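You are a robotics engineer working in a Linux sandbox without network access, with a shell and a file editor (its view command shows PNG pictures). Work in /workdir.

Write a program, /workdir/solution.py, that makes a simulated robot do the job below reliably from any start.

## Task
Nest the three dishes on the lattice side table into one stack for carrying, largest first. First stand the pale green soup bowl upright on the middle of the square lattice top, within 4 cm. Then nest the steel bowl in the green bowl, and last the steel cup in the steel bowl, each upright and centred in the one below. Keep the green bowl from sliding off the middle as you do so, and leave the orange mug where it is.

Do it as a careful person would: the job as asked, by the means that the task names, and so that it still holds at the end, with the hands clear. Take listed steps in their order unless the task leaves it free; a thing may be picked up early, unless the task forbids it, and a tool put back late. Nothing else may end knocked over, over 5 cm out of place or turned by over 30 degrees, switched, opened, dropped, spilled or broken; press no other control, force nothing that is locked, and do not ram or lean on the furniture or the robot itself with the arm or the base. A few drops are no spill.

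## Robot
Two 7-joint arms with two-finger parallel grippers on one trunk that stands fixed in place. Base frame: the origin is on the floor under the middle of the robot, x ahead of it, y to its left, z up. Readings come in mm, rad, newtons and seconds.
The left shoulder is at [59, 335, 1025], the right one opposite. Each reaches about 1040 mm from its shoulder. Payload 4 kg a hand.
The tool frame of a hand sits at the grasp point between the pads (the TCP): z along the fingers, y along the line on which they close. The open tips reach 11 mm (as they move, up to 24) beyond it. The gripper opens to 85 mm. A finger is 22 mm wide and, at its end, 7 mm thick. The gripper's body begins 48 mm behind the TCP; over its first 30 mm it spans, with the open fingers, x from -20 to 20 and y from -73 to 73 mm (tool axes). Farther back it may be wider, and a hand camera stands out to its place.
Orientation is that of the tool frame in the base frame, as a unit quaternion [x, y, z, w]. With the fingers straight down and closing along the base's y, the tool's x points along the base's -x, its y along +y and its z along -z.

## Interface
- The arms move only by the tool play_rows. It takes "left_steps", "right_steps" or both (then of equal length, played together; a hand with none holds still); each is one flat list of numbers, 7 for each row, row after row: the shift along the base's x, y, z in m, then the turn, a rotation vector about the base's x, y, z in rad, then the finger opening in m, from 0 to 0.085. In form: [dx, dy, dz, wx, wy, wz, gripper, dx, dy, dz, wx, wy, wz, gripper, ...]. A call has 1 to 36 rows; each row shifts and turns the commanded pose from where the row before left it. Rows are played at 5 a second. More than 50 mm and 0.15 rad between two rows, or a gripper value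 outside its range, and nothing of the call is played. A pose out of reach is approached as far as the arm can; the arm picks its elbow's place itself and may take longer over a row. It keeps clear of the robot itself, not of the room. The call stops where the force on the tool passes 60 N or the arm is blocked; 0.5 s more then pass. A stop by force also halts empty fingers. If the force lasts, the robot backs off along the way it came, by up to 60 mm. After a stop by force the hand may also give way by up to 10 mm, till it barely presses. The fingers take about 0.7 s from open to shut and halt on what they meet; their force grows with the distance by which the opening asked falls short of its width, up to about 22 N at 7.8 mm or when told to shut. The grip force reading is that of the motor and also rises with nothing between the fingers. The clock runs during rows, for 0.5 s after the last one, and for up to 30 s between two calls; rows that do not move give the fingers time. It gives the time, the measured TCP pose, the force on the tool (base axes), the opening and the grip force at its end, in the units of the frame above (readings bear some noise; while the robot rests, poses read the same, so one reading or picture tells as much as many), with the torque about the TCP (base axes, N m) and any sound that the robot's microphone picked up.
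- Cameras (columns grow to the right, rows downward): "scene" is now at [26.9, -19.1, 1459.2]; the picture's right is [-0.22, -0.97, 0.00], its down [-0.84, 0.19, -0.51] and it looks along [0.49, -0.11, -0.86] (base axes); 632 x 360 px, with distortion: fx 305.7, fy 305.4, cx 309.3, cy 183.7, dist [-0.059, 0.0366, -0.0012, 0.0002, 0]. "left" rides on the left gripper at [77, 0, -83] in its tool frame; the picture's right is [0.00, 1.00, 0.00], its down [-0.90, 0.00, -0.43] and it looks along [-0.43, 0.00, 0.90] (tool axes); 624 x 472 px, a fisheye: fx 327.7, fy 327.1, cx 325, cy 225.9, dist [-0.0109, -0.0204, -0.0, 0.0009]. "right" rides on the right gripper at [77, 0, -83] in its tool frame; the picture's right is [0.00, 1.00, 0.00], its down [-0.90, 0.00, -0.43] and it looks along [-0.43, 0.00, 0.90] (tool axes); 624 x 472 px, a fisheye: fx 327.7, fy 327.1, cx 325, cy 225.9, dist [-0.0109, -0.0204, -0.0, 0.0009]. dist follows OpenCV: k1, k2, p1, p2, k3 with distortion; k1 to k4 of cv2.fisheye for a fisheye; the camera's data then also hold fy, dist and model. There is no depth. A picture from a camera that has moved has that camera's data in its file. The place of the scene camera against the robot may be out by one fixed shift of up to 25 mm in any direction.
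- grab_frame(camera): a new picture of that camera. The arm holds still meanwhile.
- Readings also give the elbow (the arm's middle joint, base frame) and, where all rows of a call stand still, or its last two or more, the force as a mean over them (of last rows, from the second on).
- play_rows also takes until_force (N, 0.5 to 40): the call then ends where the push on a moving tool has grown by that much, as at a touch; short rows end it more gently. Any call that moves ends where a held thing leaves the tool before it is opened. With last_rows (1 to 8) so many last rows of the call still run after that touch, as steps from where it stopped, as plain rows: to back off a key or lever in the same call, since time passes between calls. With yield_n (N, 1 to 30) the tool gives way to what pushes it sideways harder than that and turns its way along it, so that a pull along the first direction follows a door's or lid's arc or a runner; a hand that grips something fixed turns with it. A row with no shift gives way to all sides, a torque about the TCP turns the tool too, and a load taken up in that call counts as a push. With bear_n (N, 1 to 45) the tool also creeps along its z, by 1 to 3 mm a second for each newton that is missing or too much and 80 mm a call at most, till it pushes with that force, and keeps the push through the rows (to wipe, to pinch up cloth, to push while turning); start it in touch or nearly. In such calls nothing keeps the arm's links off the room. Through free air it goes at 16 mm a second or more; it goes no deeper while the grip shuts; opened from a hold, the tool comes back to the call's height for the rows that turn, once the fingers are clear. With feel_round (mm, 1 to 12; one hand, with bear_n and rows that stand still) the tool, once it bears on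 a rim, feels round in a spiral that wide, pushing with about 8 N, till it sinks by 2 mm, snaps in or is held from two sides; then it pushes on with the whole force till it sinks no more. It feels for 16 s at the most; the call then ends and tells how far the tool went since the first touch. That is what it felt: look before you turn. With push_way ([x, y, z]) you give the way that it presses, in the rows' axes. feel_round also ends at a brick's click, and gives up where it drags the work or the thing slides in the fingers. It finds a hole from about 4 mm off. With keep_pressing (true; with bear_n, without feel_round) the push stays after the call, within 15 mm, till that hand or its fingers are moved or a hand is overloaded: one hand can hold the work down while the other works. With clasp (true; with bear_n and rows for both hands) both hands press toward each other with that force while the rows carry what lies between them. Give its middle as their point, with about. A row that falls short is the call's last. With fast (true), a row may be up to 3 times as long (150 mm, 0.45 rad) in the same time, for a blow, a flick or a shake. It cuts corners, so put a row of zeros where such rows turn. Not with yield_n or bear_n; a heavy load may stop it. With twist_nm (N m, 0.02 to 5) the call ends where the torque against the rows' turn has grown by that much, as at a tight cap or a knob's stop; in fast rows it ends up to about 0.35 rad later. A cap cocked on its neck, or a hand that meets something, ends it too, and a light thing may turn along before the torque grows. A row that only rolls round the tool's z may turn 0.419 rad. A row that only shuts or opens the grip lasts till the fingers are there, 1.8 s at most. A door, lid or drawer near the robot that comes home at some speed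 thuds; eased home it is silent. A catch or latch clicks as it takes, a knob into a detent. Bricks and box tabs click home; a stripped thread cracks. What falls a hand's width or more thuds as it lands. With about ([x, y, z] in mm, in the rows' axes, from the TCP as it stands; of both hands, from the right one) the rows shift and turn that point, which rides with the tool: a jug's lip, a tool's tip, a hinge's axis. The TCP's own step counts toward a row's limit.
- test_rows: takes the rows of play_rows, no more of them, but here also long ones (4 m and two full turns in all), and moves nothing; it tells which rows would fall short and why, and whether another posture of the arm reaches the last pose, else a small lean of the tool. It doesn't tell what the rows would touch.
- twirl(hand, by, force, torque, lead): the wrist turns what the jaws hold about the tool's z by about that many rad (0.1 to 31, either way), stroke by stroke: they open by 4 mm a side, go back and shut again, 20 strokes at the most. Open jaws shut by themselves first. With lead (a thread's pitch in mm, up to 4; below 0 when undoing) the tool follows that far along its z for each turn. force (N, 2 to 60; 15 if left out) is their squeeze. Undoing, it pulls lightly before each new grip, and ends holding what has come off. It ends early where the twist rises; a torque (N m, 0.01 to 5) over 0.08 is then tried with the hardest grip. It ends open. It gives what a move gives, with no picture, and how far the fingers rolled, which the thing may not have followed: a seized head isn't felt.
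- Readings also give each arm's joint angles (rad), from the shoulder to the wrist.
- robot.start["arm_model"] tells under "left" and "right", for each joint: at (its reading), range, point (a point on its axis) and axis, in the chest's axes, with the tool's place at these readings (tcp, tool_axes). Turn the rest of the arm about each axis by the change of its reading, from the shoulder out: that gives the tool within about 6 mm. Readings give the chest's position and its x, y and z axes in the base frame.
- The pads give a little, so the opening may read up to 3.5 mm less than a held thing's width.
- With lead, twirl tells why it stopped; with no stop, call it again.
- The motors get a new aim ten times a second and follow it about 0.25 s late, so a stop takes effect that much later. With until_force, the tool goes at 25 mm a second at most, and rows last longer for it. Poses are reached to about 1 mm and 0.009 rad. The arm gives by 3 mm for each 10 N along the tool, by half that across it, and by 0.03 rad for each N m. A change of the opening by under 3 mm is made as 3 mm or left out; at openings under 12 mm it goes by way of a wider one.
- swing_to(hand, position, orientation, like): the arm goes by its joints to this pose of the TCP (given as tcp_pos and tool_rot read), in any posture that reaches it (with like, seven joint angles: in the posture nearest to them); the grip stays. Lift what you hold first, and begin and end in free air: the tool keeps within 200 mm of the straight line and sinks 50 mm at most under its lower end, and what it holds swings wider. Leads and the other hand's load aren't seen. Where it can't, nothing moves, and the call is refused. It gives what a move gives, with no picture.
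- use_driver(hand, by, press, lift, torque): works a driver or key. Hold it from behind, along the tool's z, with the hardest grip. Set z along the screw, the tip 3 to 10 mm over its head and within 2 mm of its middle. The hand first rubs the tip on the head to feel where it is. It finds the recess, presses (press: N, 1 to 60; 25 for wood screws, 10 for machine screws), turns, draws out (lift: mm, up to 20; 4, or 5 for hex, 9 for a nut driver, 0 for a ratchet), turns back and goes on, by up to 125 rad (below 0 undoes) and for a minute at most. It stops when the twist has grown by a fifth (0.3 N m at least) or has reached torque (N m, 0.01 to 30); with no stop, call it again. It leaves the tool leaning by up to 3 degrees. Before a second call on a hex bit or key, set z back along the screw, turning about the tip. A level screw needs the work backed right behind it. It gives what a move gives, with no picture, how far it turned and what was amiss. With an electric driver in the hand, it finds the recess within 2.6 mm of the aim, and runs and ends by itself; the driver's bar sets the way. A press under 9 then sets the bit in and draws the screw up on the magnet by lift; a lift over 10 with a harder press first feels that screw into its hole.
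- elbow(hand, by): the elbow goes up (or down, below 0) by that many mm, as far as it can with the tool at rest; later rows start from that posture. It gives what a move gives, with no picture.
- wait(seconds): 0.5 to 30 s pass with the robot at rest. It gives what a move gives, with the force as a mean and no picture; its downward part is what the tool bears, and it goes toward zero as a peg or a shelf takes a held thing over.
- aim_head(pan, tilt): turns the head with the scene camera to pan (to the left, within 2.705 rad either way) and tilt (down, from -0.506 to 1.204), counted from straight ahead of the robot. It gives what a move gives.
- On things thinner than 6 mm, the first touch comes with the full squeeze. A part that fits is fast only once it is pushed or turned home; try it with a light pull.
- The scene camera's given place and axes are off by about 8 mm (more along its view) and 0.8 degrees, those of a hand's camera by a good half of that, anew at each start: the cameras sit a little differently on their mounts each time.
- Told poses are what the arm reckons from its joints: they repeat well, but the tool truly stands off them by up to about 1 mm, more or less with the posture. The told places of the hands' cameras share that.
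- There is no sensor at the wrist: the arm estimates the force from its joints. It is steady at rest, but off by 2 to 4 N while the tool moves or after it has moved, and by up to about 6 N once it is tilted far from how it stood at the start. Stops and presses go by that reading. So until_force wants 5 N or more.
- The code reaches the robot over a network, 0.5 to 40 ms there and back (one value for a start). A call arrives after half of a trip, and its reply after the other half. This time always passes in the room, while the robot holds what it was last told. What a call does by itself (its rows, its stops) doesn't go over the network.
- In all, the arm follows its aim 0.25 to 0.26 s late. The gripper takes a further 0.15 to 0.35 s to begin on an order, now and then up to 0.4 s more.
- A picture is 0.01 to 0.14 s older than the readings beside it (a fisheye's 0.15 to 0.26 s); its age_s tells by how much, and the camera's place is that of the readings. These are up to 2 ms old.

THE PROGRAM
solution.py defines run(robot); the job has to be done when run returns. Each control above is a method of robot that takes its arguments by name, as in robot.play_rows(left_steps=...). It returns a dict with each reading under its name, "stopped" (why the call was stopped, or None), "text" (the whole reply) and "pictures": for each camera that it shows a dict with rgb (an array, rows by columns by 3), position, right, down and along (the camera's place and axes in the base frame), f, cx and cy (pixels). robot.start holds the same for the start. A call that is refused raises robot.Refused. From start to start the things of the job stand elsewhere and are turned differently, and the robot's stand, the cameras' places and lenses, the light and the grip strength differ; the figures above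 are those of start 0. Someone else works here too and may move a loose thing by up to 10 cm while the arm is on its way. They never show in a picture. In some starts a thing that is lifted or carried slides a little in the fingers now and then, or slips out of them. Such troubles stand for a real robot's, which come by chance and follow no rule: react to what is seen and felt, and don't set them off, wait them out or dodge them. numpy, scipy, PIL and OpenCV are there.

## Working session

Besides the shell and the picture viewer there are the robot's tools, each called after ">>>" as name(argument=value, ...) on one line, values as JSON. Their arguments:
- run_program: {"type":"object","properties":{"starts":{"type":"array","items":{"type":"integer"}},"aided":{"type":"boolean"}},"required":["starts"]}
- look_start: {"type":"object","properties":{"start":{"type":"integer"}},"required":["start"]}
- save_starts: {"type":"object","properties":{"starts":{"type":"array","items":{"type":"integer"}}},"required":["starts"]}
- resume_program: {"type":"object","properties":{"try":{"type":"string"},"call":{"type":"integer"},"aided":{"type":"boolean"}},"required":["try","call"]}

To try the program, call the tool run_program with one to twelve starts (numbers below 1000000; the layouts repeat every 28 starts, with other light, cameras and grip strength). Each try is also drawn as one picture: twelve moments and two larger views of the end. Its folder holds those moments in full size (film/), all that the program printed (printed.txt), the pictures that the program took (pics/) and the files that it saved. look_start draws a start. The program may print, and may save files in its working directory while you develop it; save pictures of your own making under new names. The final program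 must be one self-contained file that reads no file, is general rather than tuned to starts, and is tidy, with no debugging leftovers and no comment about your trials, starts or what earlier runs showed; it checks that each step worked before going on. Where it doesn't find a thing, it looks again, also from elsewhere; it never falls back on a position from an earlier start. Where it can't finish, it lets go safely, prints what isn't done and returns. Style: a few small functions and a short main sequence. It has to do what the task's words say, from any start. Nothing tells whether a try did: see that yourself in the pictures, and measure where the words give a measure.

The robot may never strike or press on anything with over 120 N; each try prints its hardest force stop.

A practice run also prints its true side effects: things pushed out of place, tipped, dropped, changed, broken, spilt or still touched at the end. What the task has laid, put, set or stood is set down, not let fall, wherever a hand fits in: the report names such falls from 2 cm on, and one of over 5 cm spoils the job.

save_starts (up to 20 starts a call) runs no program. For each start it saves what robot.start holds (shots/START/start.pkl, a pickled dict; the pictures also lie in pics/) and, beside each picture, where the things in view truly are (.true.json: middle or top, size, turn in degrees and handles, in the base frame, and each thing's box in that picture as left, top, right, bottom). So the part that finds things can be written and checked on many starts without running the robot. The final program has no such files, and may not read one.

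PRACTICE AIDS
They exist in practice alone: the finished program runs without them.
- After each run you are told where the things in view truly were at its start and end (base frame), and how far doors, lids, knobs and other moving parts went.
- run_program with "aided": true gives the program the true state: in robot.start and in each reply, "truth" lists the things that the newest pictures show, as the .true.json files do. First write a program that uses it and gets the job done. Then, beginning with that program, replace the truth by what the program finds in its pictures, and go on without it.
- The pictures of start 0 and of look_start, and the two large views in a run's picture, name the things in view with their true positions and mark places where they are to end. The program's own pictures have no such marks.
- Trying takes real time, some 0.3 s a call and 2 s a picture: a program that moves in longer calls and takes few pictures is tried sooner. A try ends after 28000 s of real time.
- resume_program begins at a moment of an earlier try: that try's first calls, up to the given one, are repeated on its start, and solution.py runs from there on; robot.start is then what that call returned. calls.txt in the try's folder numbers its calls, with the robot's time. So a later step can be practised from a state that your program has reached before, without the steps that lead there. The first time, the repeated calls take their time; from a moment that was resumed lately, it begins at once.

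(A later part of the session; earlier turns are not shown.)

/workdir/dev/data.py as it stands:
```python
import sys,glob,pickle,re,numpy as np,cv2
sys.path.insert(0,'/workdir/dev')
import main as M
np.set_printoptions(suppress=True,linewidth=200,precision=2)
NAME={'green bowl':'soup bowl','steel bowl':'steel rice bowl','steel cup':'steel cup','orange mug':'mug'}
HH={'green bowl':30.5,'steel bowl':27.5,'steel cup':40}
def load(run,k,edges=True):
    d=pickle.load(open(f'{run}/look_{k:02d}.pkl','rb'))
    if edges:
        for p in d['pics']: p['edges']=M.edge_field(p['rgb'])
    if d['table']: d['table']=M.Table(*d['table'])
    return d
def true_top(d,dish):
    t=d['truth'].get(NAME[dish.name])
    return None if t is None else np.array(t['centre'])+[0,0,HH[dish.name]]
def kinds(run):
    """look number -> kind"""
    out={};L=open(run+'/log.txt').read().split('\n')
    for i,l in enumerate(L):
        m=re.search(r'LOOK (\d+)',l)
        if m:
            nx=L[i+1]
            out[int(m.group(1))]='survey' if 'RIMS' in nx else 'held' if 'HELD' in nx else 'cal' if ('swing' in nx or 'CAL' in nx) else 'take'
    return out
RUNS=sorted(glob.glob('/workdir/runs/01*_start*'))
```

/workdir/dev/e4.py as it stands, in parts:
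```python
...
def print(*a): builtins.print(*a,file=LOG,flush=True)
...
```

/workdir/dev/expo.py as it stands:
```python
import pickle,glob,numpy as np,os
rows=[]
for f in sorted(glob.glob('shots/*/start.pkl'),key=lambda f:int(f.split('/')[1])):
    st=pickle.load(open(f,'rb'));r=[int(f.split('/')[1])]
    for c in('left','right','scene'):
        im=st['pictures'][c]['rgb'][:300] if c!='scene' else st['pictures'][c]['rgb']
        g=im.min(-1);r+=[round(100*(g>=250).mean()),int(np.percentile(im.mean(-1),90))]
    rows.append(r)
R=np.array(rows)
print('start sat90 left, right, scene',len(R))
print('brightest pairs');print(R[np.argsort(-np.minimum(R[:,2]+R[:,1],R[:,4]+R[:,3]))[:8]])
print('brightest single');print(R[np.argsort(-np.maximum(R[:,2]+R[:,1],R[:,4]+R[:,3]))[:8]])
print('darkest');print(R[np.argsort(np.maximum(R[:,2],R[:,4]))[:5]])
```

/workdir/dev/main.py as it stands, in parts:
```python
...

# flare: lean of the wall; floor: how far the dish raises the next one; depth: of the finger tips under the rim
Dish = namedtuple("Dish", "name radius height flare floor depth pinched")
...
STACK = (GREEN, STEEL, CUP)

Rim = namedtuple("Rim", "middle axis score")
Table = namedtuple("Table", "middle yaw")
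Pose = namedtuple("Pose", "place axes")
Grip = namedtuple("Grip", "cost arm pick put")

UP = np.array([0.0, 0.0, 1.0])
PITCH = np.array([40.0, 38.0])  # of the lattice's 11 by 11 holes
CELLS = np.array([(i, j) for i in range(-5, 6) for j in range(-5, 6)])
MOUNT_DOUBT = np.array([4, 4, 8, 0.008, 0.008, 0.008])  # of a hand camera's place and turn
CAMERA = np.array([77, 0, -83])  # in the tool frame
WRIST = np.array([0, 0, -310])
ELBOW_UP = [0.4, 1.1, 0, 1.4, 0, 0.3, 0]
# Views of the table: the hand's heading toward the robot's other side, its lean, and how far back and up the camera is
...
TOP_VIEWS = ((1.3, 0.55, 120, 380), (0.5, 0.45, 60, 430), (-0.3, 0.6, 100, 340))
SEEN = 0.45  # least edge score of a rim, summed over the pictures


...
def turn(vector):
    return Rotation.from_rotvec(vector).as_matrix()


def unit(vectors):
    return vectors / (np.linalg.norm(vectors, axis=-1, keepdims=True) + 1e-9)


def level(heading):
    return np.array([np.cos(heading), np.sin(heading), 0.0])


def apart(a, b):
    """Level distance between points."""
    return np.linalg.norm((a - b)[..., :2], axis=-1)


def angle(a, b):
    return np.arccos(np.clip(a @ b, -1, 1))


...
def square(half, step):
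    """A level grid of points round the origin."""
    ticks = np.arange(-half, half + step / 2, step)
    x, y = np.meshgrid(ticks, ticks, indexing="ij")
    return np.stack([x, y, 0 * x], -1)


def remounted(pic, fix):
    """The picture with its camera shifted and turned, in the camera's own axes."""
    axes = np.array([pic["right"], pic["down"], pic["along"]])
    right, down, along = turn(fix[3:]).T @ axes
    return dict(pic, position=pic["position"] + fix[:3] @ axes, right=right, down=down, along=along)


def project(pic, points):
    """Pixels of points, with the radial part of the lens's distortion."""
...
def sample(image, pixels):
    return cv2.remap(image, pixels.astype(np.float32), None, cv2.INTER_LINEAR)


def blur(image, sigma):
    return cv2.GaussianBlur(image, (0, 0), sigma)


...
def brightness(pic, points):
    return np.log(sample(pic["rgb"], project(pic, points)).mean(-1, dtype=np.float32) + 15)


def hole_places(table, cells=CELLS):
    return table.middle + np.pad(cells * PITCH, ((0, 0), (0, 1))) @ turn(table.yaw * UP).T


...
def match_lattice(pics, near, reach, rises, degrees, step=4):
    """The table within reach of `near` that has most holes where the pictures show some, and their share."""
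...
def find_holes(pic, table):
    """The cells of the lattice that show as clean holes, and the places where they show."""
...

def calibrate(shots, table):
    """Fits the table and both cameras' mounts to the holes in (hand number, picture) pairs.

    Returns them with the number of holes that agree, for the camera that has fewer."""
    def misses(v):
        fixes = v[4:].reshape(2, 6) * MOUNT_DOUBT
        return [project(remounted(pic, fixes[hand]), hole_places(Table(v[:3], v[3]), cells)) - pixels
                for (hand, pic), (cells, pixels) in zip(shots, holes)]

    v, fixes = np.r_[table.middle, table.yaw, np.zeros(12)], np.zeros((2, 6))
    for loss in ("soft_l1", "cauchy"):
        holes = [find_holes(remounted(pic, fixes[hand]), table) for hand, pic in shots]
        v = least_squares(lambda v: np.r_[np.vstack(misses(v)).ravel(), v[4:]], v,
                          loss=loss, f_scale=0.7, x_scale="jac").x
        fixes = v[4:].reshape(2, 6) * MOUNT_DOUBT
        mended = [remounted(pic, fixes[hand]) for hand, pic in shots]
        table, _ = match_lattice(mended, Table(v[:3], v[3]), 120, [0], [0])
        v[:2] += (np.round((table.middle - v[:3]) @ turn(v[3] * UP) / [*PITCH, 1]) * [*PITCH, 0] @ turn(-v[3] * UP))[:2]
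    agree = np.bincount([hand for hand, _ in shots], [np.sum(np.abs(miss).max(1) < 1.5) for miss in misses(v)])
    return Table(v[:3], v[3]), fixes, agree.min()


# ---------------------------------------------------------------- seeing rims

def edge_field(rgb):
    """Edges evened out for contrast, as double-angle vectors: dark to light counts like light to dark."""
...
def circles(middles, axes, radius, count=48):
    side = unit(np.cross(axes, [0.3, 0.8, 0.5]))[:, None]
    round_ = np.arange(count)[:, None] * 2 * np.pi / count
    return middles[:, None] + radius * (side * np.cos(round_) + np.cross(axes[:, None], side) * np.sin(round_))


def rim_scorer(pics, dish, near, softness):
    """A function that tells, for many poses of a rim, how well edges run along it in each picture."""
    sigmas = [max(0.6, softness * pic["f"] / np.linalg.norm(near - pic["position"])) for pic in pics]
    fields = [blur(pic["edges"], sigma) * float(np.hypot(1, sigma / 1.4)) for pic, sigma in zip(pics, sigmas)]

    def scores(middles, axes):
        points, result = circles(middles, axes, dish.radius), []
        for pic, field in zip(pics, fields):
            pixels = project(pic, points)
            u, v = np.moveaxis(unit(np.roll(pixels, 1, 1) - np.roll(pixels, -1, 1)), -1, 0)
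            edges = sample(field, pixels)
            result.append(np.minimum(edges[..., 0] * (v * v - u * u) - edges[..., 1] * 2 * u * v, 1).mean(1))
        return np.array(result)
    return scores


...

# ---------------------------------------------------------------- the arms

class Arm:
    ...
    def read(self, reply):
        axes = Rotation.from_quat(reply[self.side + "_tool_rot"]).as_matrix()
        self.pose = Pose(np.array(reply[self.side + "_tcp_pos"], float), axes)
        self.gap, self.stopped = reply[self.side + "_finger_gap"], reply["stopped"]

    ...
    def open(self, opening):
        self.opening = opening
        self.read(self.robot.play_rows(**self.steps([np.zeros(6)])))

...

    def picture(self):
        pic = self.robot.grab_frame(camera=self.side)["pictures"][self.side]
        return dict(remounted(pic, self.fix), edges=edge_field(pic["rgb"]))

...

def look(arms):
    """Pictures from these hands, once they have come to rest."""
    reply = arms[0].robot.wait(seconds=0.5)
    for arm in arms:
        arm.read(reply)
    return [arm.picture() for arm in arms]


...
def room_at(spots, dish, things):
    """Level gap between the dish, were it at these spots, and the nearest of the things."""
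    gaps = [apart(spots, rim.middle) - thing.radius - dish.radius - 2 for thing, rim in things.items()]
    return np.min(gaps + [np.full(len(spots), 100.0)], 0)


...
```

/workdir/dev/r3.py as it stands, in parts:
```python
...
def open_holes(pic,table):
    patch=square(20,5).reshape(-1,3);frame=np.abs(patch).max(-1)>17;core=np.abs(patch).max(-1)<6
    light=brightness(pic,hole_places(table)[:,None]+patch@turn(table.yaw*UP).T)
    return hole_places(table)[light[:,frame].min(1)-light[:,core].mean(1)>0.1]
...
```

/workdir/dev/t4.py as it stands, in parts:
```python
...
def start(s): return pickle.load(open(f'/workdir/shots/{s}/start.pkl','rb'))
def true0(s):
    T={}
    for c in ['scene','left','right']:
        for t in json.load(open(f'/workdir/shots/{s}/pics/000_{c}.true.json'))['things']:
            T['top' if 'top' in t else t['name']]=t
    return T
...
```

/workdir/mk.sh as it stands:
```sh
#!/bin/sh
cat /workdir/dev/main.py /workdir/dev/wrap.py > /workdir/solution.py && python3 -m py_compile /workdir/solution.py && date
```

>>> save_starts(starts=[40,41,42,43,44,45,46,47,48,49,50,51,52,53,54,55,56,57,58,59])

```text
shots/40: start.pkl, pics/000_scene.true.json, pics/000_right.true.json, pics/000_left.true.json
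shots/41: start.pkl, pics/000_scene.true.json, pics/000_right.true.json, pics/000_left.true.json
shots/42: start.pkl, pics/000_scene.true.json, pics/000_right.true.json, pics/000_left.true.json
shots/43: start.pkl, pics/000_scene.true.json, pics/000_right.true.json, pics/000_left.true.json
shots/44: start.pkl, pics/000_scene.true.json, pics/000_right.true.json, pics/000_left.true.json
shots/45: start.pkl, pics/000_scene.true.json, pics/000_right.true.json, pics/000_left.true.json
shots/46: start.pkl, pics/000_scene.true.json, pics/000_right.true.json, pics/000_left.true.json
shots/47: start.pkl, pics/000_scene.true.json, pics/000_right.true.json, pics/000_left.true.json
shots/48: start.pkl, pics/000_scene.true.json, pics/000_right.true.json, pics/000_left.true.json
shots/49: start.pkl, pics/000_scene.true.json, pics/000_right.true.json, pics/000_left.true.json
shots/50: start.pkl, pics/000_scene.true.json, pics/000_right.true.json, pics/000_left.true.json
shots/51: start.pkl, pics/000_scene.true.json, pics/000_right.true.json, pics/000_left.true.json
shots/52: start.pkl, pics/000_scene.true.json, pics/000_right.true.json, pics/000_left.true.json
shots/53: start.pkl, pics/000_scene.true.json, pics/000_right.true.json, pics/000_left.true.json
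shots/54: start.pkl, pics/000_scene.true.json, pics/000_right.true.json, pics/000_left.true.json
shots/55: start.pkl, pics/000_scene.true.json, pics/000_right.true.json, pics/000_left.true.json
shots/56: start.pkl, pics/000_scene.true.json, pics/000_right.true.json, pics/000_left.true.json
shots/57: start.pkl, pics/000_scene.true.json, pics/000_right.true.json, pics/000_left.true.json
shots/58: start.pkl, pics/000_scene.true.json, pics/000_right.true.json, pics/000_left.true.json
shots/59: start.pkl, pics/000_scene.true.json, pics/000_right.true.json, pics/000_left.true.json
```

>>> save_starts(starts=[60,61,62,63,64,65,66,67,68,69,70,71,72,73,74,75,76,77,78,79])

```text
shots/60: start.pkl, pics/000_scene.true.json, pics/000_right.true.json, pics/000_left.true.json
shots/61: start.pkl, pics/000_scene.true.json, pics/000_right.true.json, pics/000_left.true.json
shots/62: start.pkl, pics/000_scene.true.json, pics/000_right.true.json, pics/000_left.true.json
shots/63: start.pkl, pics/000_scene.true.json, pics/000_right.true.json, pics/000_left.true.json
shots/64: start.pkl, pics/000_scene.true.json, pics/000_right.true.json, pics/000_left.true.json
shots/65: start.pkl, pics/000_scene.true.json, pics/000_right.true.json, pics/000_left.true.json
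shots/66: start.pkl, pics/000_scene.true.json, pics/000_right.true.json, pics/000_left.true.json
shots/67: start.pkl, pics/000_scene.true.json, pics/000_right.true.json, pics/000_left.true.json
shots/68: start.pkl, pics/000_scene.true.json, pics/000_right.true.json, pics/000_left.true.json
shots/69: start.pkl, pics/000_scene.true.json, pics/000_right.true.json, pics/000_left.true.json
shots/70: start.pkl, pics/000_scene.true.json, pics/000_right.true.json, pics/000_left.true.json
shots/71: start.pkl, pics/000_scene.true.json, pics/000_right.true.json, pics/000_left.true.json
shots/72: start.pkl, pics/000_scene.true.json, pics/000_right.true.json, pics/000_left.true.json
shots/73: start.pkl, pics/000_scene.true.json, pics/000_right.true.json, pics/000_left.true.json
shots/74: start.pkl, pics/000_scene.true.json, pics/000_right.true.json, pics/000_left.true.json
shots/75: start.pkl, pics/000_scene.true.json, pics/000_right.true.json, pics/000_left.true.json
shots/76: start.pkl, pics/000_scene.true.json, pics/000_right.true.json, pics/000_left.true.json
shots/77: start.pkl, pics/000_scene.true.json, pics/000_right.true.json, pics/000_left.true.json
shots/78: start.pkl, pics/000_scene.true.json, pics/000_right.true.json, pics/000_left.true.json
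shots/79: start.pkl, pics/000_scene.true.json, pics/000_right.true.json, pics/000_left.true.json
```

>>> save_starts(starts=[80,81,82,83,84,85,86,87,88,89,90,91,92,93,94,95,96,97,98,99])

```text
shots/80: start.pkl, pics/000_scene.true.json, pics/000_right.true.json, pics/000_left.true.json
shots/81: start.pkl, pics/000_scene.true.json, pics/000_right.true.json, pics/000_left.true.json
shots/82: start.pkl, pics/000_scene.true.json, pics/000_right.true.json, pics/000_left.true.json
shots/83: start.pkl, pics/000_scene.true.json, pics/000_right.true.json, pics/000_left.true.json
shots/84: start.pkl, pics/000_scene.true.json, pics/000_right.true.json, pics/000_left.true.json
shots/85: start.pkl, pics/000_scene.true.json, pics/000_right.true.json, pics/000_left.true.json
shots/86: start.pkl, pics/000_scene.true.json, pics/000_right.true.json, pics/000_left.true.json
shots/87: start.pkl, pics/000_scene.true.json, pics/000_right.true.json, pics/000_left.true.json
shots/88: start.pkl, pics/000_scene.true.json, pics/000_right.true.json, pics/000_left.true.json
shots/89: start.pkl, pics/000_scene.true.json, pics/000_right.true.json, pics/000_left.true.json
shots/90: start.pkl, pics/000_scene.true.json, pics/000_right.true.json, pics/000_left.true.json
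shots/91: start.pkl, pics/000_scene.true.json, pics/000_right.true.json, pics/000_left.true.json
shots/92: start.pkl, pics/000_scene.true.json, pics/000_right.true.json, pics/000_left.true.json
shots/93: start.pkl, pics/000_scene.true.json, pics/000_right.true.json, pics/000_left.true.json
shots/94: start.pkl, pics/000_scene.true.json, pics/000_right.true.json, pics/000_left.true.json
shots/95: start.pkl, pics/000_scene.true.json, pics/000_right.true.json, pics/000_left.true.json
shots/96: start.pkl, pics/000_scene.true.json, pics/000_right.true.json, pics/000_left.true.json
shots/97: start.pkl, pics/000_scene.true.json, pics/000_right.true.json, pics/000_left.true.json
shots/98: start.pkl, pics/000_scene.true.json, pics/000_right.true.json, pics/000_left.true.json
shots/99: start.pkl, pics/000_scene.true.json, pics/000_right.true.json, pics/000_left.true.json
```

```bash
cd /workdir; python3 dev/expo.py; cat > dev/sp.py <<'EOF'
from data import *
import json,time
from t4 import true0,start
out=[]
for s in range(100):
    st=start(s);t=time.time()
    table,score=M.match_lattice([st['pictures']['scene']],M.Table(np.array([750.0,0,500]),0),352,range(-100,101,25),np.arange(0,180,2.5))
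    T=true0(s%28)
    top=[v for k,v in T.items() if 'tray' in k][0] if isinstance(T,dict) else None
    out.append((s,score,*(table.middle-(top.get('top') or top['centre'] if isinstance(top,dict) else top)),np.degrees(table.yaw),time.time()-t))
o=np.array(out);print(o[np.argsort(o[:,1])[:6]]);print(o.min(0));print(o.max(0));print(np.unique(o[:,5].round(),return_counts=True))
EOF
cat dev/t4.py | head -30
```

```text
start sat90 left, right, scene 100
brightest pairs
[[ 12  24 255   1 241   0 210]
 [ 55   0 238   0 225   0 230]
 [ 87   0 224   8 251   0 195]
 [ 44   0 238   0 222   0 172]
 [ 30   0 243   0 222   0 216]
 [ 28   0 223   0 220   2 230]
 [  0   2 240   0 218   0 196]
 [ 59   0 218   0 227   1 205]]
brightest single
[[ 12  24 255   1 241   0 210]
 [ 87   0 224   8 251   0 195]
 [  8   0 207   7 251   0 229]
 [ 84   6 249   0 213   0 212]
 [ 30   0 243   0 222   0 216]
 [  0   2 240   0 218   0 196]
 [ 29   0 180   1 238   1 230]
 [ 55   0 238   0 225   0 230]]
darkest
[[ 73   0 169   0 180   0 198]
 [  5   0 187   0 187   6 239]
 [ 91   0 182   0 187   1 231]
 [ 24   0 188   0 181   0 195]
 [ 37   0 183   0 191   0 211]]
import sys,time,pickle,json,glob,os; sys.path.insert(0,'/workdir/dev')
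from p1 import *
np.set_printoptions(suppress=True,linewidth=200)
NAMES={GREEN:'soup bowl',STEEL:'steel rice bowl',CUP:'steel cup'}
def snaps(d): return [pickle.load(open(f,'rb')) for f in sorted(glob.glob(d+'/snap_*.pkl'))]
def start(s): return pickle.load(open(f'/workdir/shots/{s}/start.pkl','rb'))
def true0(s):
    T={}
    for c in ['scene','left','right']:
        for t in json.load(open(f'/workdir/shots/{s}/pics/000_{c}.true.json'))['things']:
            T['top' if 'top' in t else t['name']]=t
    return T
def cal(s):
    f=f'/workdir/dev/cal{s}.pkl'
    if os.path.exists(f): return pickle.load(open(f,'rb'))
    S=snaps(f'/workdir/runs/008_start{s}')
    t,sc=match_lattice([start(s)['pictures']['scene']],Table(np.array([750,0,500.]),0),300,range(-100,101,25),np.arange(0,180,2.5))
    t,sc=match_lattice([S[5]['pic']],t,80,range(-48,49,8),range(-3,4))
    t,fix,good=calibrate([(x['cam'],x['pic']) for x in S],t)
    t2,sc=match_lattice([remounted(x['pic'],fix[x['cam']]) for x in S],t,120,[0],[0])
    print(s,(t.middle-true0(s)['top']['top']).round(1),(t2.middle-t.middle),round(sc,2),round(good,2),fix['left'][:3].round(1),fix['right'][:3].round(1))
    pickle.dump((t,fix),open(f,'wb'));return t,fix
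if __name__=='__main__':
  rad={d:[] for d in NAMES}
  for s in [1,2,4,5,6,7,10,11,12,24]:
    t,fix=cal(s)
    S=snaps(f'/workdir/runs/008_start{s}')
    pics=[remounted(x['pic'],fix[x['cam']]) for x in S[2:]]
    T=true0(s);out=[]
    for d,n in NAMES.items():
```

```bash
cd /workdir; cat > dev/sp.py <<'EOF'
from data import *
import json,time
def start(s): return pickle.load(open(f'/workdir/shots/{s}/start.pkl','rb'))
def true0(s):
    T={}
    for c in ['scene','left','right']:
        for t in json.load(open(f'/workdir/shots/{s}/pics/000_{c}.true.json'))['things']:
            T['top' if 'top' in t else t['name']]=t
    return T
if __name__=='__main__':
  out=[]
  for s in range(100):
    st=start(s);t=time.time()
    table,score=M.match_lattice([st['pictures']['scene']],M.Table(np.array([750.0,0,500]),0),352,range(-100,101,25),np.arange(0,180,2.5))
    T=true0(s)
    top=np.array(T['top']['top']) if 'top' in T else np.array(T['lattice tray']['centre'])+[0,0,4]
    out.append((s,score,*(table.middle-top),np.degrees(table.yaw),time.time()-t))
  o=np.array(out);print(o[np.argsort(o[:,1])[:6]]);print(o.min(0));print(o.max(0));print(np.unique(o[:,5].round(),return_counts=True))
  print(o[np.argsort(-np.hypot(o[:,2],o[:,3]))[:6]])
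EOF
cd dev; time python3 sp.py; python3 - <<'EOF'
from sp import *
for s in (3,31,59,87):
    T=true0(s);print(s,{k:(v.get('centre') or v.get('top'),v.get('yaw')) for k,v in T.items() if k in('top','soup bowl','steel cup','steel rice bowl')}, start(s)['left_tcp_pos'])
EOF
```

```text
3 {'soup bowl': ([742.0, -177.0, 526.0], -16.0), 'top': ([668.0, 11.0, 495.0], -135.0), 'steel rice bowl': ([549.0, -124.0, 523.0], 141.0), 'steel cup': ([753.0, 154.0, 535.0], 98.0)} [586.2, 222.4, 878.3]
31 {'soup bowl': ([742.0, -177.0, 526.0], -16.0), 'top': ([668.0, 11.0, 495.0], -135.0), 'steel rice bowl': ([549.0, -124.0, 523.0], 141.0), 'steel cup': ([753.0, 154.0, 535.0], 98.0)} [570.2, 131.8, 780.7]
59 {'soup bowl': ([742.0, -177.0, 526.0], -16.0), 'top': ([668.0, 11.0, 495.0], -135.0), 'steel rice bowl': ([549.0, -124.0, 523.0], 141.0), 'steel cup': ([753.0, 154.0, 535.0], 98.0)} [531.5, 113.9, 812.5]
87 {'soup bowl': ([742.0, -177.0, 526.0], -16.0), 'top': ([668.0, 11.0, 495.0], -135.0), 'steel rice bowl': ([549.0, -124.0, 523.0], 141.0), 'steel cup': ([753.0, 154.0, 535.0], 98.0)} [589.3, 214.7, 878.4]Traceback (most recent call last):
  File "/workdir/dev/sp.py", line 16, in <module>
    top=np.array(T['top']['top']) if 'top' in T else np.array(T['lattice tray']['centre'])+[0,0,4]
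                                                              ~^^^^^^^^^^^^^^^^
KeyError: 'lattice tray'

real	0m8.032s
user	0m7.444s
sys	0m0.364s
```

```bash
cd /workdir/dev; python3 - <<'EOF'
s=open('sp.py').read()
s=s.replace("T=true0(s)\n","T={}\n    for q in range(s%28,100,28): T.update(true0(q))\n    if 'top' not in T and 'lattice tray' not in T: print(s,list(T),table,score);continue\n")
open('sp.py','w').write(s)
EOF
time python3 sp.py; python3 - <<'EOF'
from sp import *
P=np.array([start(s)['left_tcp_pos']+start(s)['right_tcp_pos']+list(start(s)['chest position']) for s in range(100)]);print(P.min(0),P.max(0))
EOF
```

```text
[[ 93.     0.49 -21.     1.   -20.    47.5    0.81]
 [ 45.     0.5   -8.    -3.     5.    47.5    0.79]
 [  8.     0.51   4.    25.    30.    47.5    0.83]
 [ 76.     0.52  -8.     6.    30.    47.5    0.77]
 [  7.     0.53 -13.     5.     5.    45.     0.86]
 [  5.     0.53  31.    19.     5.    45.     0.82]]
[  0.     0.49 -54.   -39.   -20.    45.     0.74]
[99.    0.71 42.   46.   30.   47.5   0.86]
(array([45., 48.]), array([ 5, 95]))
[[ 19.     0.61 -54.    46.     5.    47.5    0.76]
 [ 56.     0.62 -41.    35.    30.    47.5    0.8 ]
 [ 50.     0.62 -34.   -39.     5.    47.5    0.79]
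 [ 71.     0.61  14.    41.     5.    47.5    0.81]
 [ 25.     0.67  42.     9.    30.    47.5    0.76]
 [ 99.     0.68  34.    21.     5.    47.5    0.82]]
[ 470.4  113.9  769.6  431.2 -624.6  767.9   -0.2   -0.2 1024.6] [ 655.3  422.9  878.8  628.7 -119.3  877.5    0.3    0.2 1025. ]
real	1m20.366s
user	1m16.785s
sys	0m2.428s
```

```bash
cd /workdir; python3 - <<'EOF'
s=open('dev/main.py').read()
def between(a,b,new):
    global s
    i=s.index(a);j=s.index(b,i) if b else len(s)
    s=s[:i]+new+s[j:]
def rep(a,b):
    global s
    assert s.count(a)==1,(a,s.count(a));s=s.replace(a,b)

between('# flare: lean','STACK = ','''# flare: lean of the wall; floor: how far the dish raises the next one; depth: of the finger tips under the rim;
# pinched: taken by its wall, not across; clear: least score at which its rim counts as seen
Dish = namedtuple("Dish", "name radius height flare floor depth pinched clear")
GREEN = Dish("green bowl", 71, 60, 0.31, 8.5, 24, True, 0.22)
STEEL = Dish("steel bowl", 49.5, 54, 0.05, 4.5, 19, True, 0.33)
CUP = Dish("steel cup", 33.5, 79, 0, 0, 22, False, 0.42)
MUG = Dish("orange mug", 38.5, 91, 0, 0, 0, False, 0.4)
''')
rep('SEEN = 0.45  # least edge score of a rim, summed over the pictures\n','')
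between('def calibrate(','# ---------------------------------------------------------------- seeing rims','''def open_holes(pic, table):
    """The places of the holes that the picture shows uncovered."""
    patch, places = square(20, 5).reshape(-1, 3), hole_places(table)
    ring = np.abs(patch).max(1)
    light = brightness(pic, places[:, None] + patch @ turn(table.yaw * UP).T)
    return places[light[:, ring > 17].min(1) - light[:, ring < 6].mean(1) > 0.1]


def calibrate(shots, table):
    """Fits the table and both cameras' mounts to the holes in (hand number, picture) pairs.

    Returns them with the number of holes that agree, for the camera that has fewer."""
    def unpack(v):
        return Table(v[:3], v[3]), v[4:].reshape(2, 6) * MOUNT_DOUBT

    def misses(v):
        table, fixes = unpack(v)
        return [project(remounted(pic, fixes[hand]), hole_places(table, cells)) - pixels
                for (hand, pic), (cells, pixels) in zip(shots, holes)]

    v, fixes = np.zeros(16), np.zeros((2, 6))
    for loss in ("soft_l1", "cauchy", "cauchy"):
        pics = [remounted(pic, fixes[hand]) for hand, pic in shots]
        table, _ = match_lattice(pics, table, 120, range(-48, 49, 8), range(-3, 4))
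        holes = [find_holes(pic, table) for pic in pics]
        v = least_squares(lambda v: np.r_[np.vstack(misses(v)).ravel(), v[4:]], np.r_[table.middle, table.yaw, v[4:]],
                          loss=loss, f_scale=0.7, x_scale="jac").x
        table, fixes = unpack(v)
    agree = np.bincount([hand for hand, _ in shots], [np.sum(np.abs(miss).max(1) < 1.5) for miss in misses(v)])
    return table, fixes, agree.min()


''')
between('def rim_scorer(','# ---------------------------------------------------------------- the arms','''def rim_scores(pic, dish, near, softness):
    """A function that rates many poses of a rim: edges should run along it, and no hole should show through it."""
    sigma = max(0.6, softness * pic["f"] / np.linalg.norm(near - pic["position"]))
    field = blur(pic["edges"], sigma) * float(np.hypot(1, sigma / 1.4))
    sights = pic["position"] - pic["holes"]
    through = pic["holes"] + sights * ((near - pic["holes"]) / sights)[:, 2:]

    def scores(middles, axes):
        pixels = project(pic, circles(middles, axes, dish.radius))
        u, v = np.moveaxis(unit(np.roll(pixels, 1, 1) - np.roll(pixels, -1, 1)), -1, 0)
        edges = sample(field, pixels)
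        along = np.minimum(edges[..., 0] * (v * v - u * u) - edges[..., 1] * 2 * u * v, 1)
        return along.mean(1) - 0.1 * np.sum(apart(middles[:, None], through) < dish.radius - 4, 1)
    return scores


def fit_rim(pics, dish, guess, shift, rise, tilt):
    """The best rim round a guess that may be off by about that shift, rise and tilt, by a narrowing random search."""
    random, raters = np.random.default_rng(0), [rim_scores(pic, dish, guess.middle, 1.3) for pic in pics]
    first, doubt = np.r_[guess.middle, guess.axis], np.array([shift, shift, rise, tilt, tilt, tilt])
    offs = np.zeros((1, 6))
    for spread in 0.62 ** np.arange(8):
        offs = np.vstack([offs, random.choice(offs, 600) + random.normal(0, spread, (600, 6))])
        middles, axes = np.hsplit(first + offs * doubt, 2)
        score = np.mean([rate(middles, unit(axes)) for rate in raters], 0)
        order = np.argsort(0.03 * np.linalg.norm(offs * (doubt > 0), axis=1) - score)[:16]
        offs = offs[order]
    return Rim(middles[order[0]], unit(axes[order[0]]), score[order[0]])


def nested_rim(dish, host, rims):
    """Where the dish's rim belongs when it stands in the host."""
    return Rim(rims[host].middle + (dish.height + host.floor - host.height) * UP)


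def find_rim(pics, dish, table, rims):
    """The likeliest rim of a dish that stands on the table clear of `rims`, or in one of the bowls among them."""
    spots = square(215, 5).reshape(-1, 3) @ turn(table.yaw * UP).T + table.middle + dish.height * UP
    spots = spots[room_at(spots, dish, rims) > -15]
    score = sum(rim_scores(pic, dish, spots[0], 2.5)(spots, np.tile(UP, (len(spots), 1))) for pic in pics)
    found = [fit_rim(pics, dish, Rim(spots[score.argmax()]), 3, 1, 0)]
    found += [fit_rim(pics, dish, nested_rim(dish, host, rims), 5, 1.5, 0.04)
              for host in rims if host.pinched and dish in STACK]
    return max(found, key=lambda rim: rim.score)


def find_rims(pics, table):
    """The rims of all things that the pictures show clearly."""
    rims = {}
    for dish in (*STACK, MUG):
        rim = find_rim(pics, dish, table, rims)
        if rim.score > dish.clear:
            rims[dish] = rim
    return rims


''')
rep('Rim = namedtuple("Rim", "middle axis score")\n','')
rep('''Table = namedtuple("Table", "middle yaw")
Pose = namedtuple("Pose", "place axes")
Grip = namedtuple("Grip", "cost arm pick put")

UP = np.array([0.0, 0.0, 1.0])
''','''UP = np.array([0.0, 0.0, 1.0])
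Rim = namedtuple("Rim", "middle axis score", defaults=(UP, 0))
Table = namedtuple("Table", "middle yaw")
Pose = namedtuple("Pose", "place axes")
Grip = namedtuple("Grip", "cost arm pick put")

''')
rep('''    def picture(self):
        pic = self.robot.grab_frame(camera=self.side)["pictures"][self.side]
        return dict(remounted(pic, self.fix), edges=edge_field(pic["rgb"]))''','''    def picture(self, table):
        pic = remounted(self.robot.grab_frame(camera=self.side)["pictures"][self.side], self.fix)
        return dict(pic, edges=edge_field(pic["rgb"]), holes=open_holes(pic, table))''')
rep('def look(arms):','def look(arms, table):');rep('arm.picture() for','arm.picture(table) for')
open('dev/main.py','w').write(s)
d=open('dev/data.py').read()
d=d.replace("""    if edges:
        for p in d['pics']: p['edges']=M.edge_field(p['rgb'])
    if d['table']: d['table']=M.Table(*d['table'])""","""    if d['table']: d['table']=M.Table(*d['table'])
    if edges:
        for p in d['pics']: p['edges']=M.edge_field(p['rgb']);p['holes']=M.open_holes(p,d['table'])""")
d=d.replace("HH={'green bowl':30.5,'steel bowl':27.5,'steel cup':40}","HH={'green bowl':29.5,'steel bowl':26.5,'steel cup':39}")
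open('dev/data.py','w').write(d)
EOF
cd dev; cat > r4.py <<'EOF'
from data import *
from collections import defaultdict
from main import *
acc=defaultdict(list)
for run in sorted(glob.glob('/workdir/runs/009*'))+RUNS:
    for k,kind in kinds(run).items():
        if kind=='cal': continue
        d=load(run,k);table=d['table']
        tr={dish:true_top(d,dish) for dish in STACK}
        if kind=='survey' and all(a[1][0][2]>700 for a in d['arms']):
            rims=find_rims(d['pics'],table)
            if len(rims)<4: print('MISSING',run,k,[x.name for x in rims])
            for dish,r in rims.items():
                if dish==MUG: acc['survey',dish.name,0].append((0,0,0,r.score));continue
                e=r.middle-tr[dish]
                nest=int(tr[dish][2]-495-dish.height>3)+int(tr[CUP][2]>580)
                acc['survey',dish.name,nest].append((np.hypot(*e[:2]),abs(e[2]),np.degrees(angle(r.axis,UP)),r.score))
        elif '009' not in run:
            tr[MUG]=table.middle+[183,-20,91]
            for dish,t in tr.items():
                r=fit_rim(d['pics'],dish,Rim(t+[1,1,0]),3,1,0);e=r.middle-t
                tag='other'
                if kind=='held' and dish.pinched and any(o!=dish and apart(t,u)<20 and u[2]>t[2]+45 for o,u in tr.items()): tag='host'
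                acc[kind,dish.name,tag].append((np.hypot(*e[:2]),abs(e[2]),0,r.score))
                if tag=='host':
                    for off in([20,0,0],[0,-30,0],[-50,0,0],[40,60,0]):
                        r=fit_rim(d['pics'],dish,Rim(t+off),3,1,0)
                        acc[kind,dish.name,'moved%d'%np.hypot(*off[:2])].append((apart(r.middle,t+off),0,0,r.score))
for key,v in sorted(acc.items(),key=str):
    v=np.array(v);print(key,len(v),'mean',v.mean(0),'max',v.max(0),'minscore %.2f'%v[:,3].min())
EOF
time python3 r4.py
```

```text
('held', 'green bowl', 'host') 28 mean [1.67 0.09 0.   0.44] max [6.45 0.83 0.   0.64] minscore 0.21
('held', 'green bowl', 'moved20') 28 mean [5.15 0.   0.   0.16] max [18.46  0.    0.    0.64] minscore -0.05
('held', 'green bowl', 'moved30') 28 mean [5.15 0.   0.   0.13] max [13.78  0.    0.    0.3 ] minscore 0.00
('held', 'green bowl', 'moved50') 28 mean [ 5.01  0.    0.   -0.07] max [16.88  0.    0.    0.16] minscore -0.31
('held', 'green bowl', 'moved72') 28 mean [ 5.99  0.    0.   -0.29] max [10.06  0.    0.    0.19] minscore -0.77
('held', 'green bowl', 'other') 50 mean [1.68 0.21 0.   0.51] max [3.76 0.92 0.   0.71] minscore 0.33
('held', 'orange mug', 'other') 78 mean [1.29 0.07 0.   0.41] max [2.7  0.39 0.   0.79] minscore 0.29
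('held', 'steel bowl', 'host') 12 mean [1.57 0.12 0.   0.37] max [2.7  0.29 0.   0.43] minscore 0.26
('held', 'steel bowl', 'moved20') 12 mean [1.   0.   0.   0.28] max [4.92 0.   0.   0.33] minscore 0.23
('held', 'steel bowl', 'moved30') 12 mean [5.79 0.   0.   0.3 ] max [8.38 0.   0.   0.36] minscore 0.21
('held', 'steel bowl', 'moved50') 12 mean [4.38 0.   0.   0.12] max [7.85 0.   0.   0.2 ] minscore -0.01
('held', 'steel bowl', 'moved72') 12 mean [ 4.31  0.    0.   -0.16] max [ 9.74  0.    0.   -0.09] minscore -0.29
('held', 'steel bowl', 'other') 66 mean [1.18 0.17 0.   0.51] max [2.14 1.34 0.   0.78] minscore 0.31
('held', 'steel cup', 'other') 78 mean [1.11 0.3  0.   0.61] max [3.17 1.36 0.   0.89] minscore 0.05
('survey', 'green bowl', 0) 59 mean [2.   1.29 0.   0.53] max [3.63 2.9  0.   0.68] minscore 0.32
('survey', 'green bowl', 1) 15 mean [1.73 1.42 0.   0.58] max [2.94 2.52 0.   0.62] minscore 0.54
('survey', 'orange mug', 0) 74 mean [0.   0.   0.   0.68] max [0.   0.   0.   0.73] minscore 0.62
('survey', 'steel bowl', 0) 39 mean [1.53 1.06 0.   0.72] max [3.29 2.65 0.   0.79] minscore 0.65
('survey', 'steel bowl', 1) 20 mean [1.29 1.09 1.12 0.72] max [2.58 2.5  2.52 0.78] minscore 0.66
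('survey', 'steel bowl', 2) 15 mean [1.39 1.13 1.45 0.62] max [2.3  3.99 3.4  0.69] minscore 0.54
('survey', 'steel cup', 0) 59 mean [1.21 1.03 0.   0.81] max [3.46 3.38 0.   0.93] minscore 0.69
('survey', 'steel cup', 2) 15 mean [2.14 1.94 3.3  0.79] max [4.06 3.53 5.56 0.83] minscore 0.75
('take', 'green bowl', 'other') 82 mean [1.6  0.2  0.   0.46] max [5.27 0.96 0.   0.73] minscore 0.20
('take', 'orange mug', 'other') 82 mean [1.3  0.13 0.   0.42] max [2.37 1.42 0.   0.79] minscore 0.28
('take', 'steel bowl', 'other') 82 mean [1.4  0.32 0.   0.57] max [3.15 1.78 0.   0.82] minscore 0.17
('take', 'steel cup', 'other') 82 mean [1.03 0.3  0.   0.58] max [2.17 2.44 0.   0.93] minscore 0.28
real	2m24.707s
user	2m20.719s
sys	0m3.195s
```

```bash
cd /workdir; python3 - <<'EOF'
s=open('dev/main.py').read()
def rep(a,b):
    global s
    assert s.count(a)==1,(a,s.count(a));s=s.replace(a,b)
rep('''def rim_scores(pic''','''def holes_through(pic, dish, middles):
    """How many holes of the lattice show through the dish, were its rim at these places of about one height."""
    sights = pic["position"] - pic["holes"]
    crossings = pic["holes"] + sights * (middles[0, 2] - pic["holes"][:, 2:]) / sights[:, 2:]
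    return np.sum(apart(middles[:, None], crossings) < dish.radius - 4, 1)


def rim_scores(pic''')
rep('''    sights = pic["position"] - pic["holes"]
    through = pic["holes"] + sights * ((near - pic["holes"]) / sights)[:, 2:]
''','')
rep("0.1 * np.sum(apart(middles[:, None], through) < dish.radius - 4, 1)","0.1 * holes_through(pic, dish, middles)")
open('dev/main.py','w').write(s)
EOF
cd dev; cat > r5.py <<'EOF'
from data import *
from collections import defaultdict
from main import *
acc=defaultdict(list);rng=np.random.default_rng(0)
for run in RUNS+['/workdir/runs/009_start12']:
    for k,kind in kinds(run).items():
        if kind=='cal': continue
        d=load(run,k);table=d['table']
        tr={dish:true_top(d,dish) for dish in STACK};tr[MUG]=table.middle+[183,-20,91]
        for dish,t in tr.items():
            if t[2]>600: continue
            for off in(2,25,50,80):
                a=rng.uniform(0,7);n=sum(holes_through(p,dish,(t+off*level(a))[None])[0] for p in d['pics'])
                acc[dish.name,off].append(min(n,6))
for key,v in sorted(acc.items(),key=str): print(key,np.bincount(v))
EOF
time python3 r5.py
```

```text
('green bowl', 2) [263   5   4   0   1]
('green bowl', 25) [59 78 52 36 26 12 10]
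('green bowl', 50) [ 11   8  13  33  31  45 132]
('green bowl', 80) [  7   4  13   6  11  15 217]
('orange mug', 2) [273]
('orange mug', 25) [267   6]
('orange mug', 50) [241  24   5   2   0   0   1]
('orange mug', 80) [191  28  22  12   6   4  10]
('steel bowl', 2) [248   8]
('steel bowl', 25) [225  24   6   1]
('steel bowl', 50) [86 56 73 22  7  8  4]
('steel bowl', 80) [47 21 24 35 35 34 60]
('steel cup', 2) [255   1]
('steel cup', 25) [210  40   5   1]
('steel cup', 50) [93 67 56 33  6  0  1]
('steel cup', 80) [75 35 72 35 18  8 13]
real	0m11.621s
user	0m11.025s
sys	0m0.727s
```

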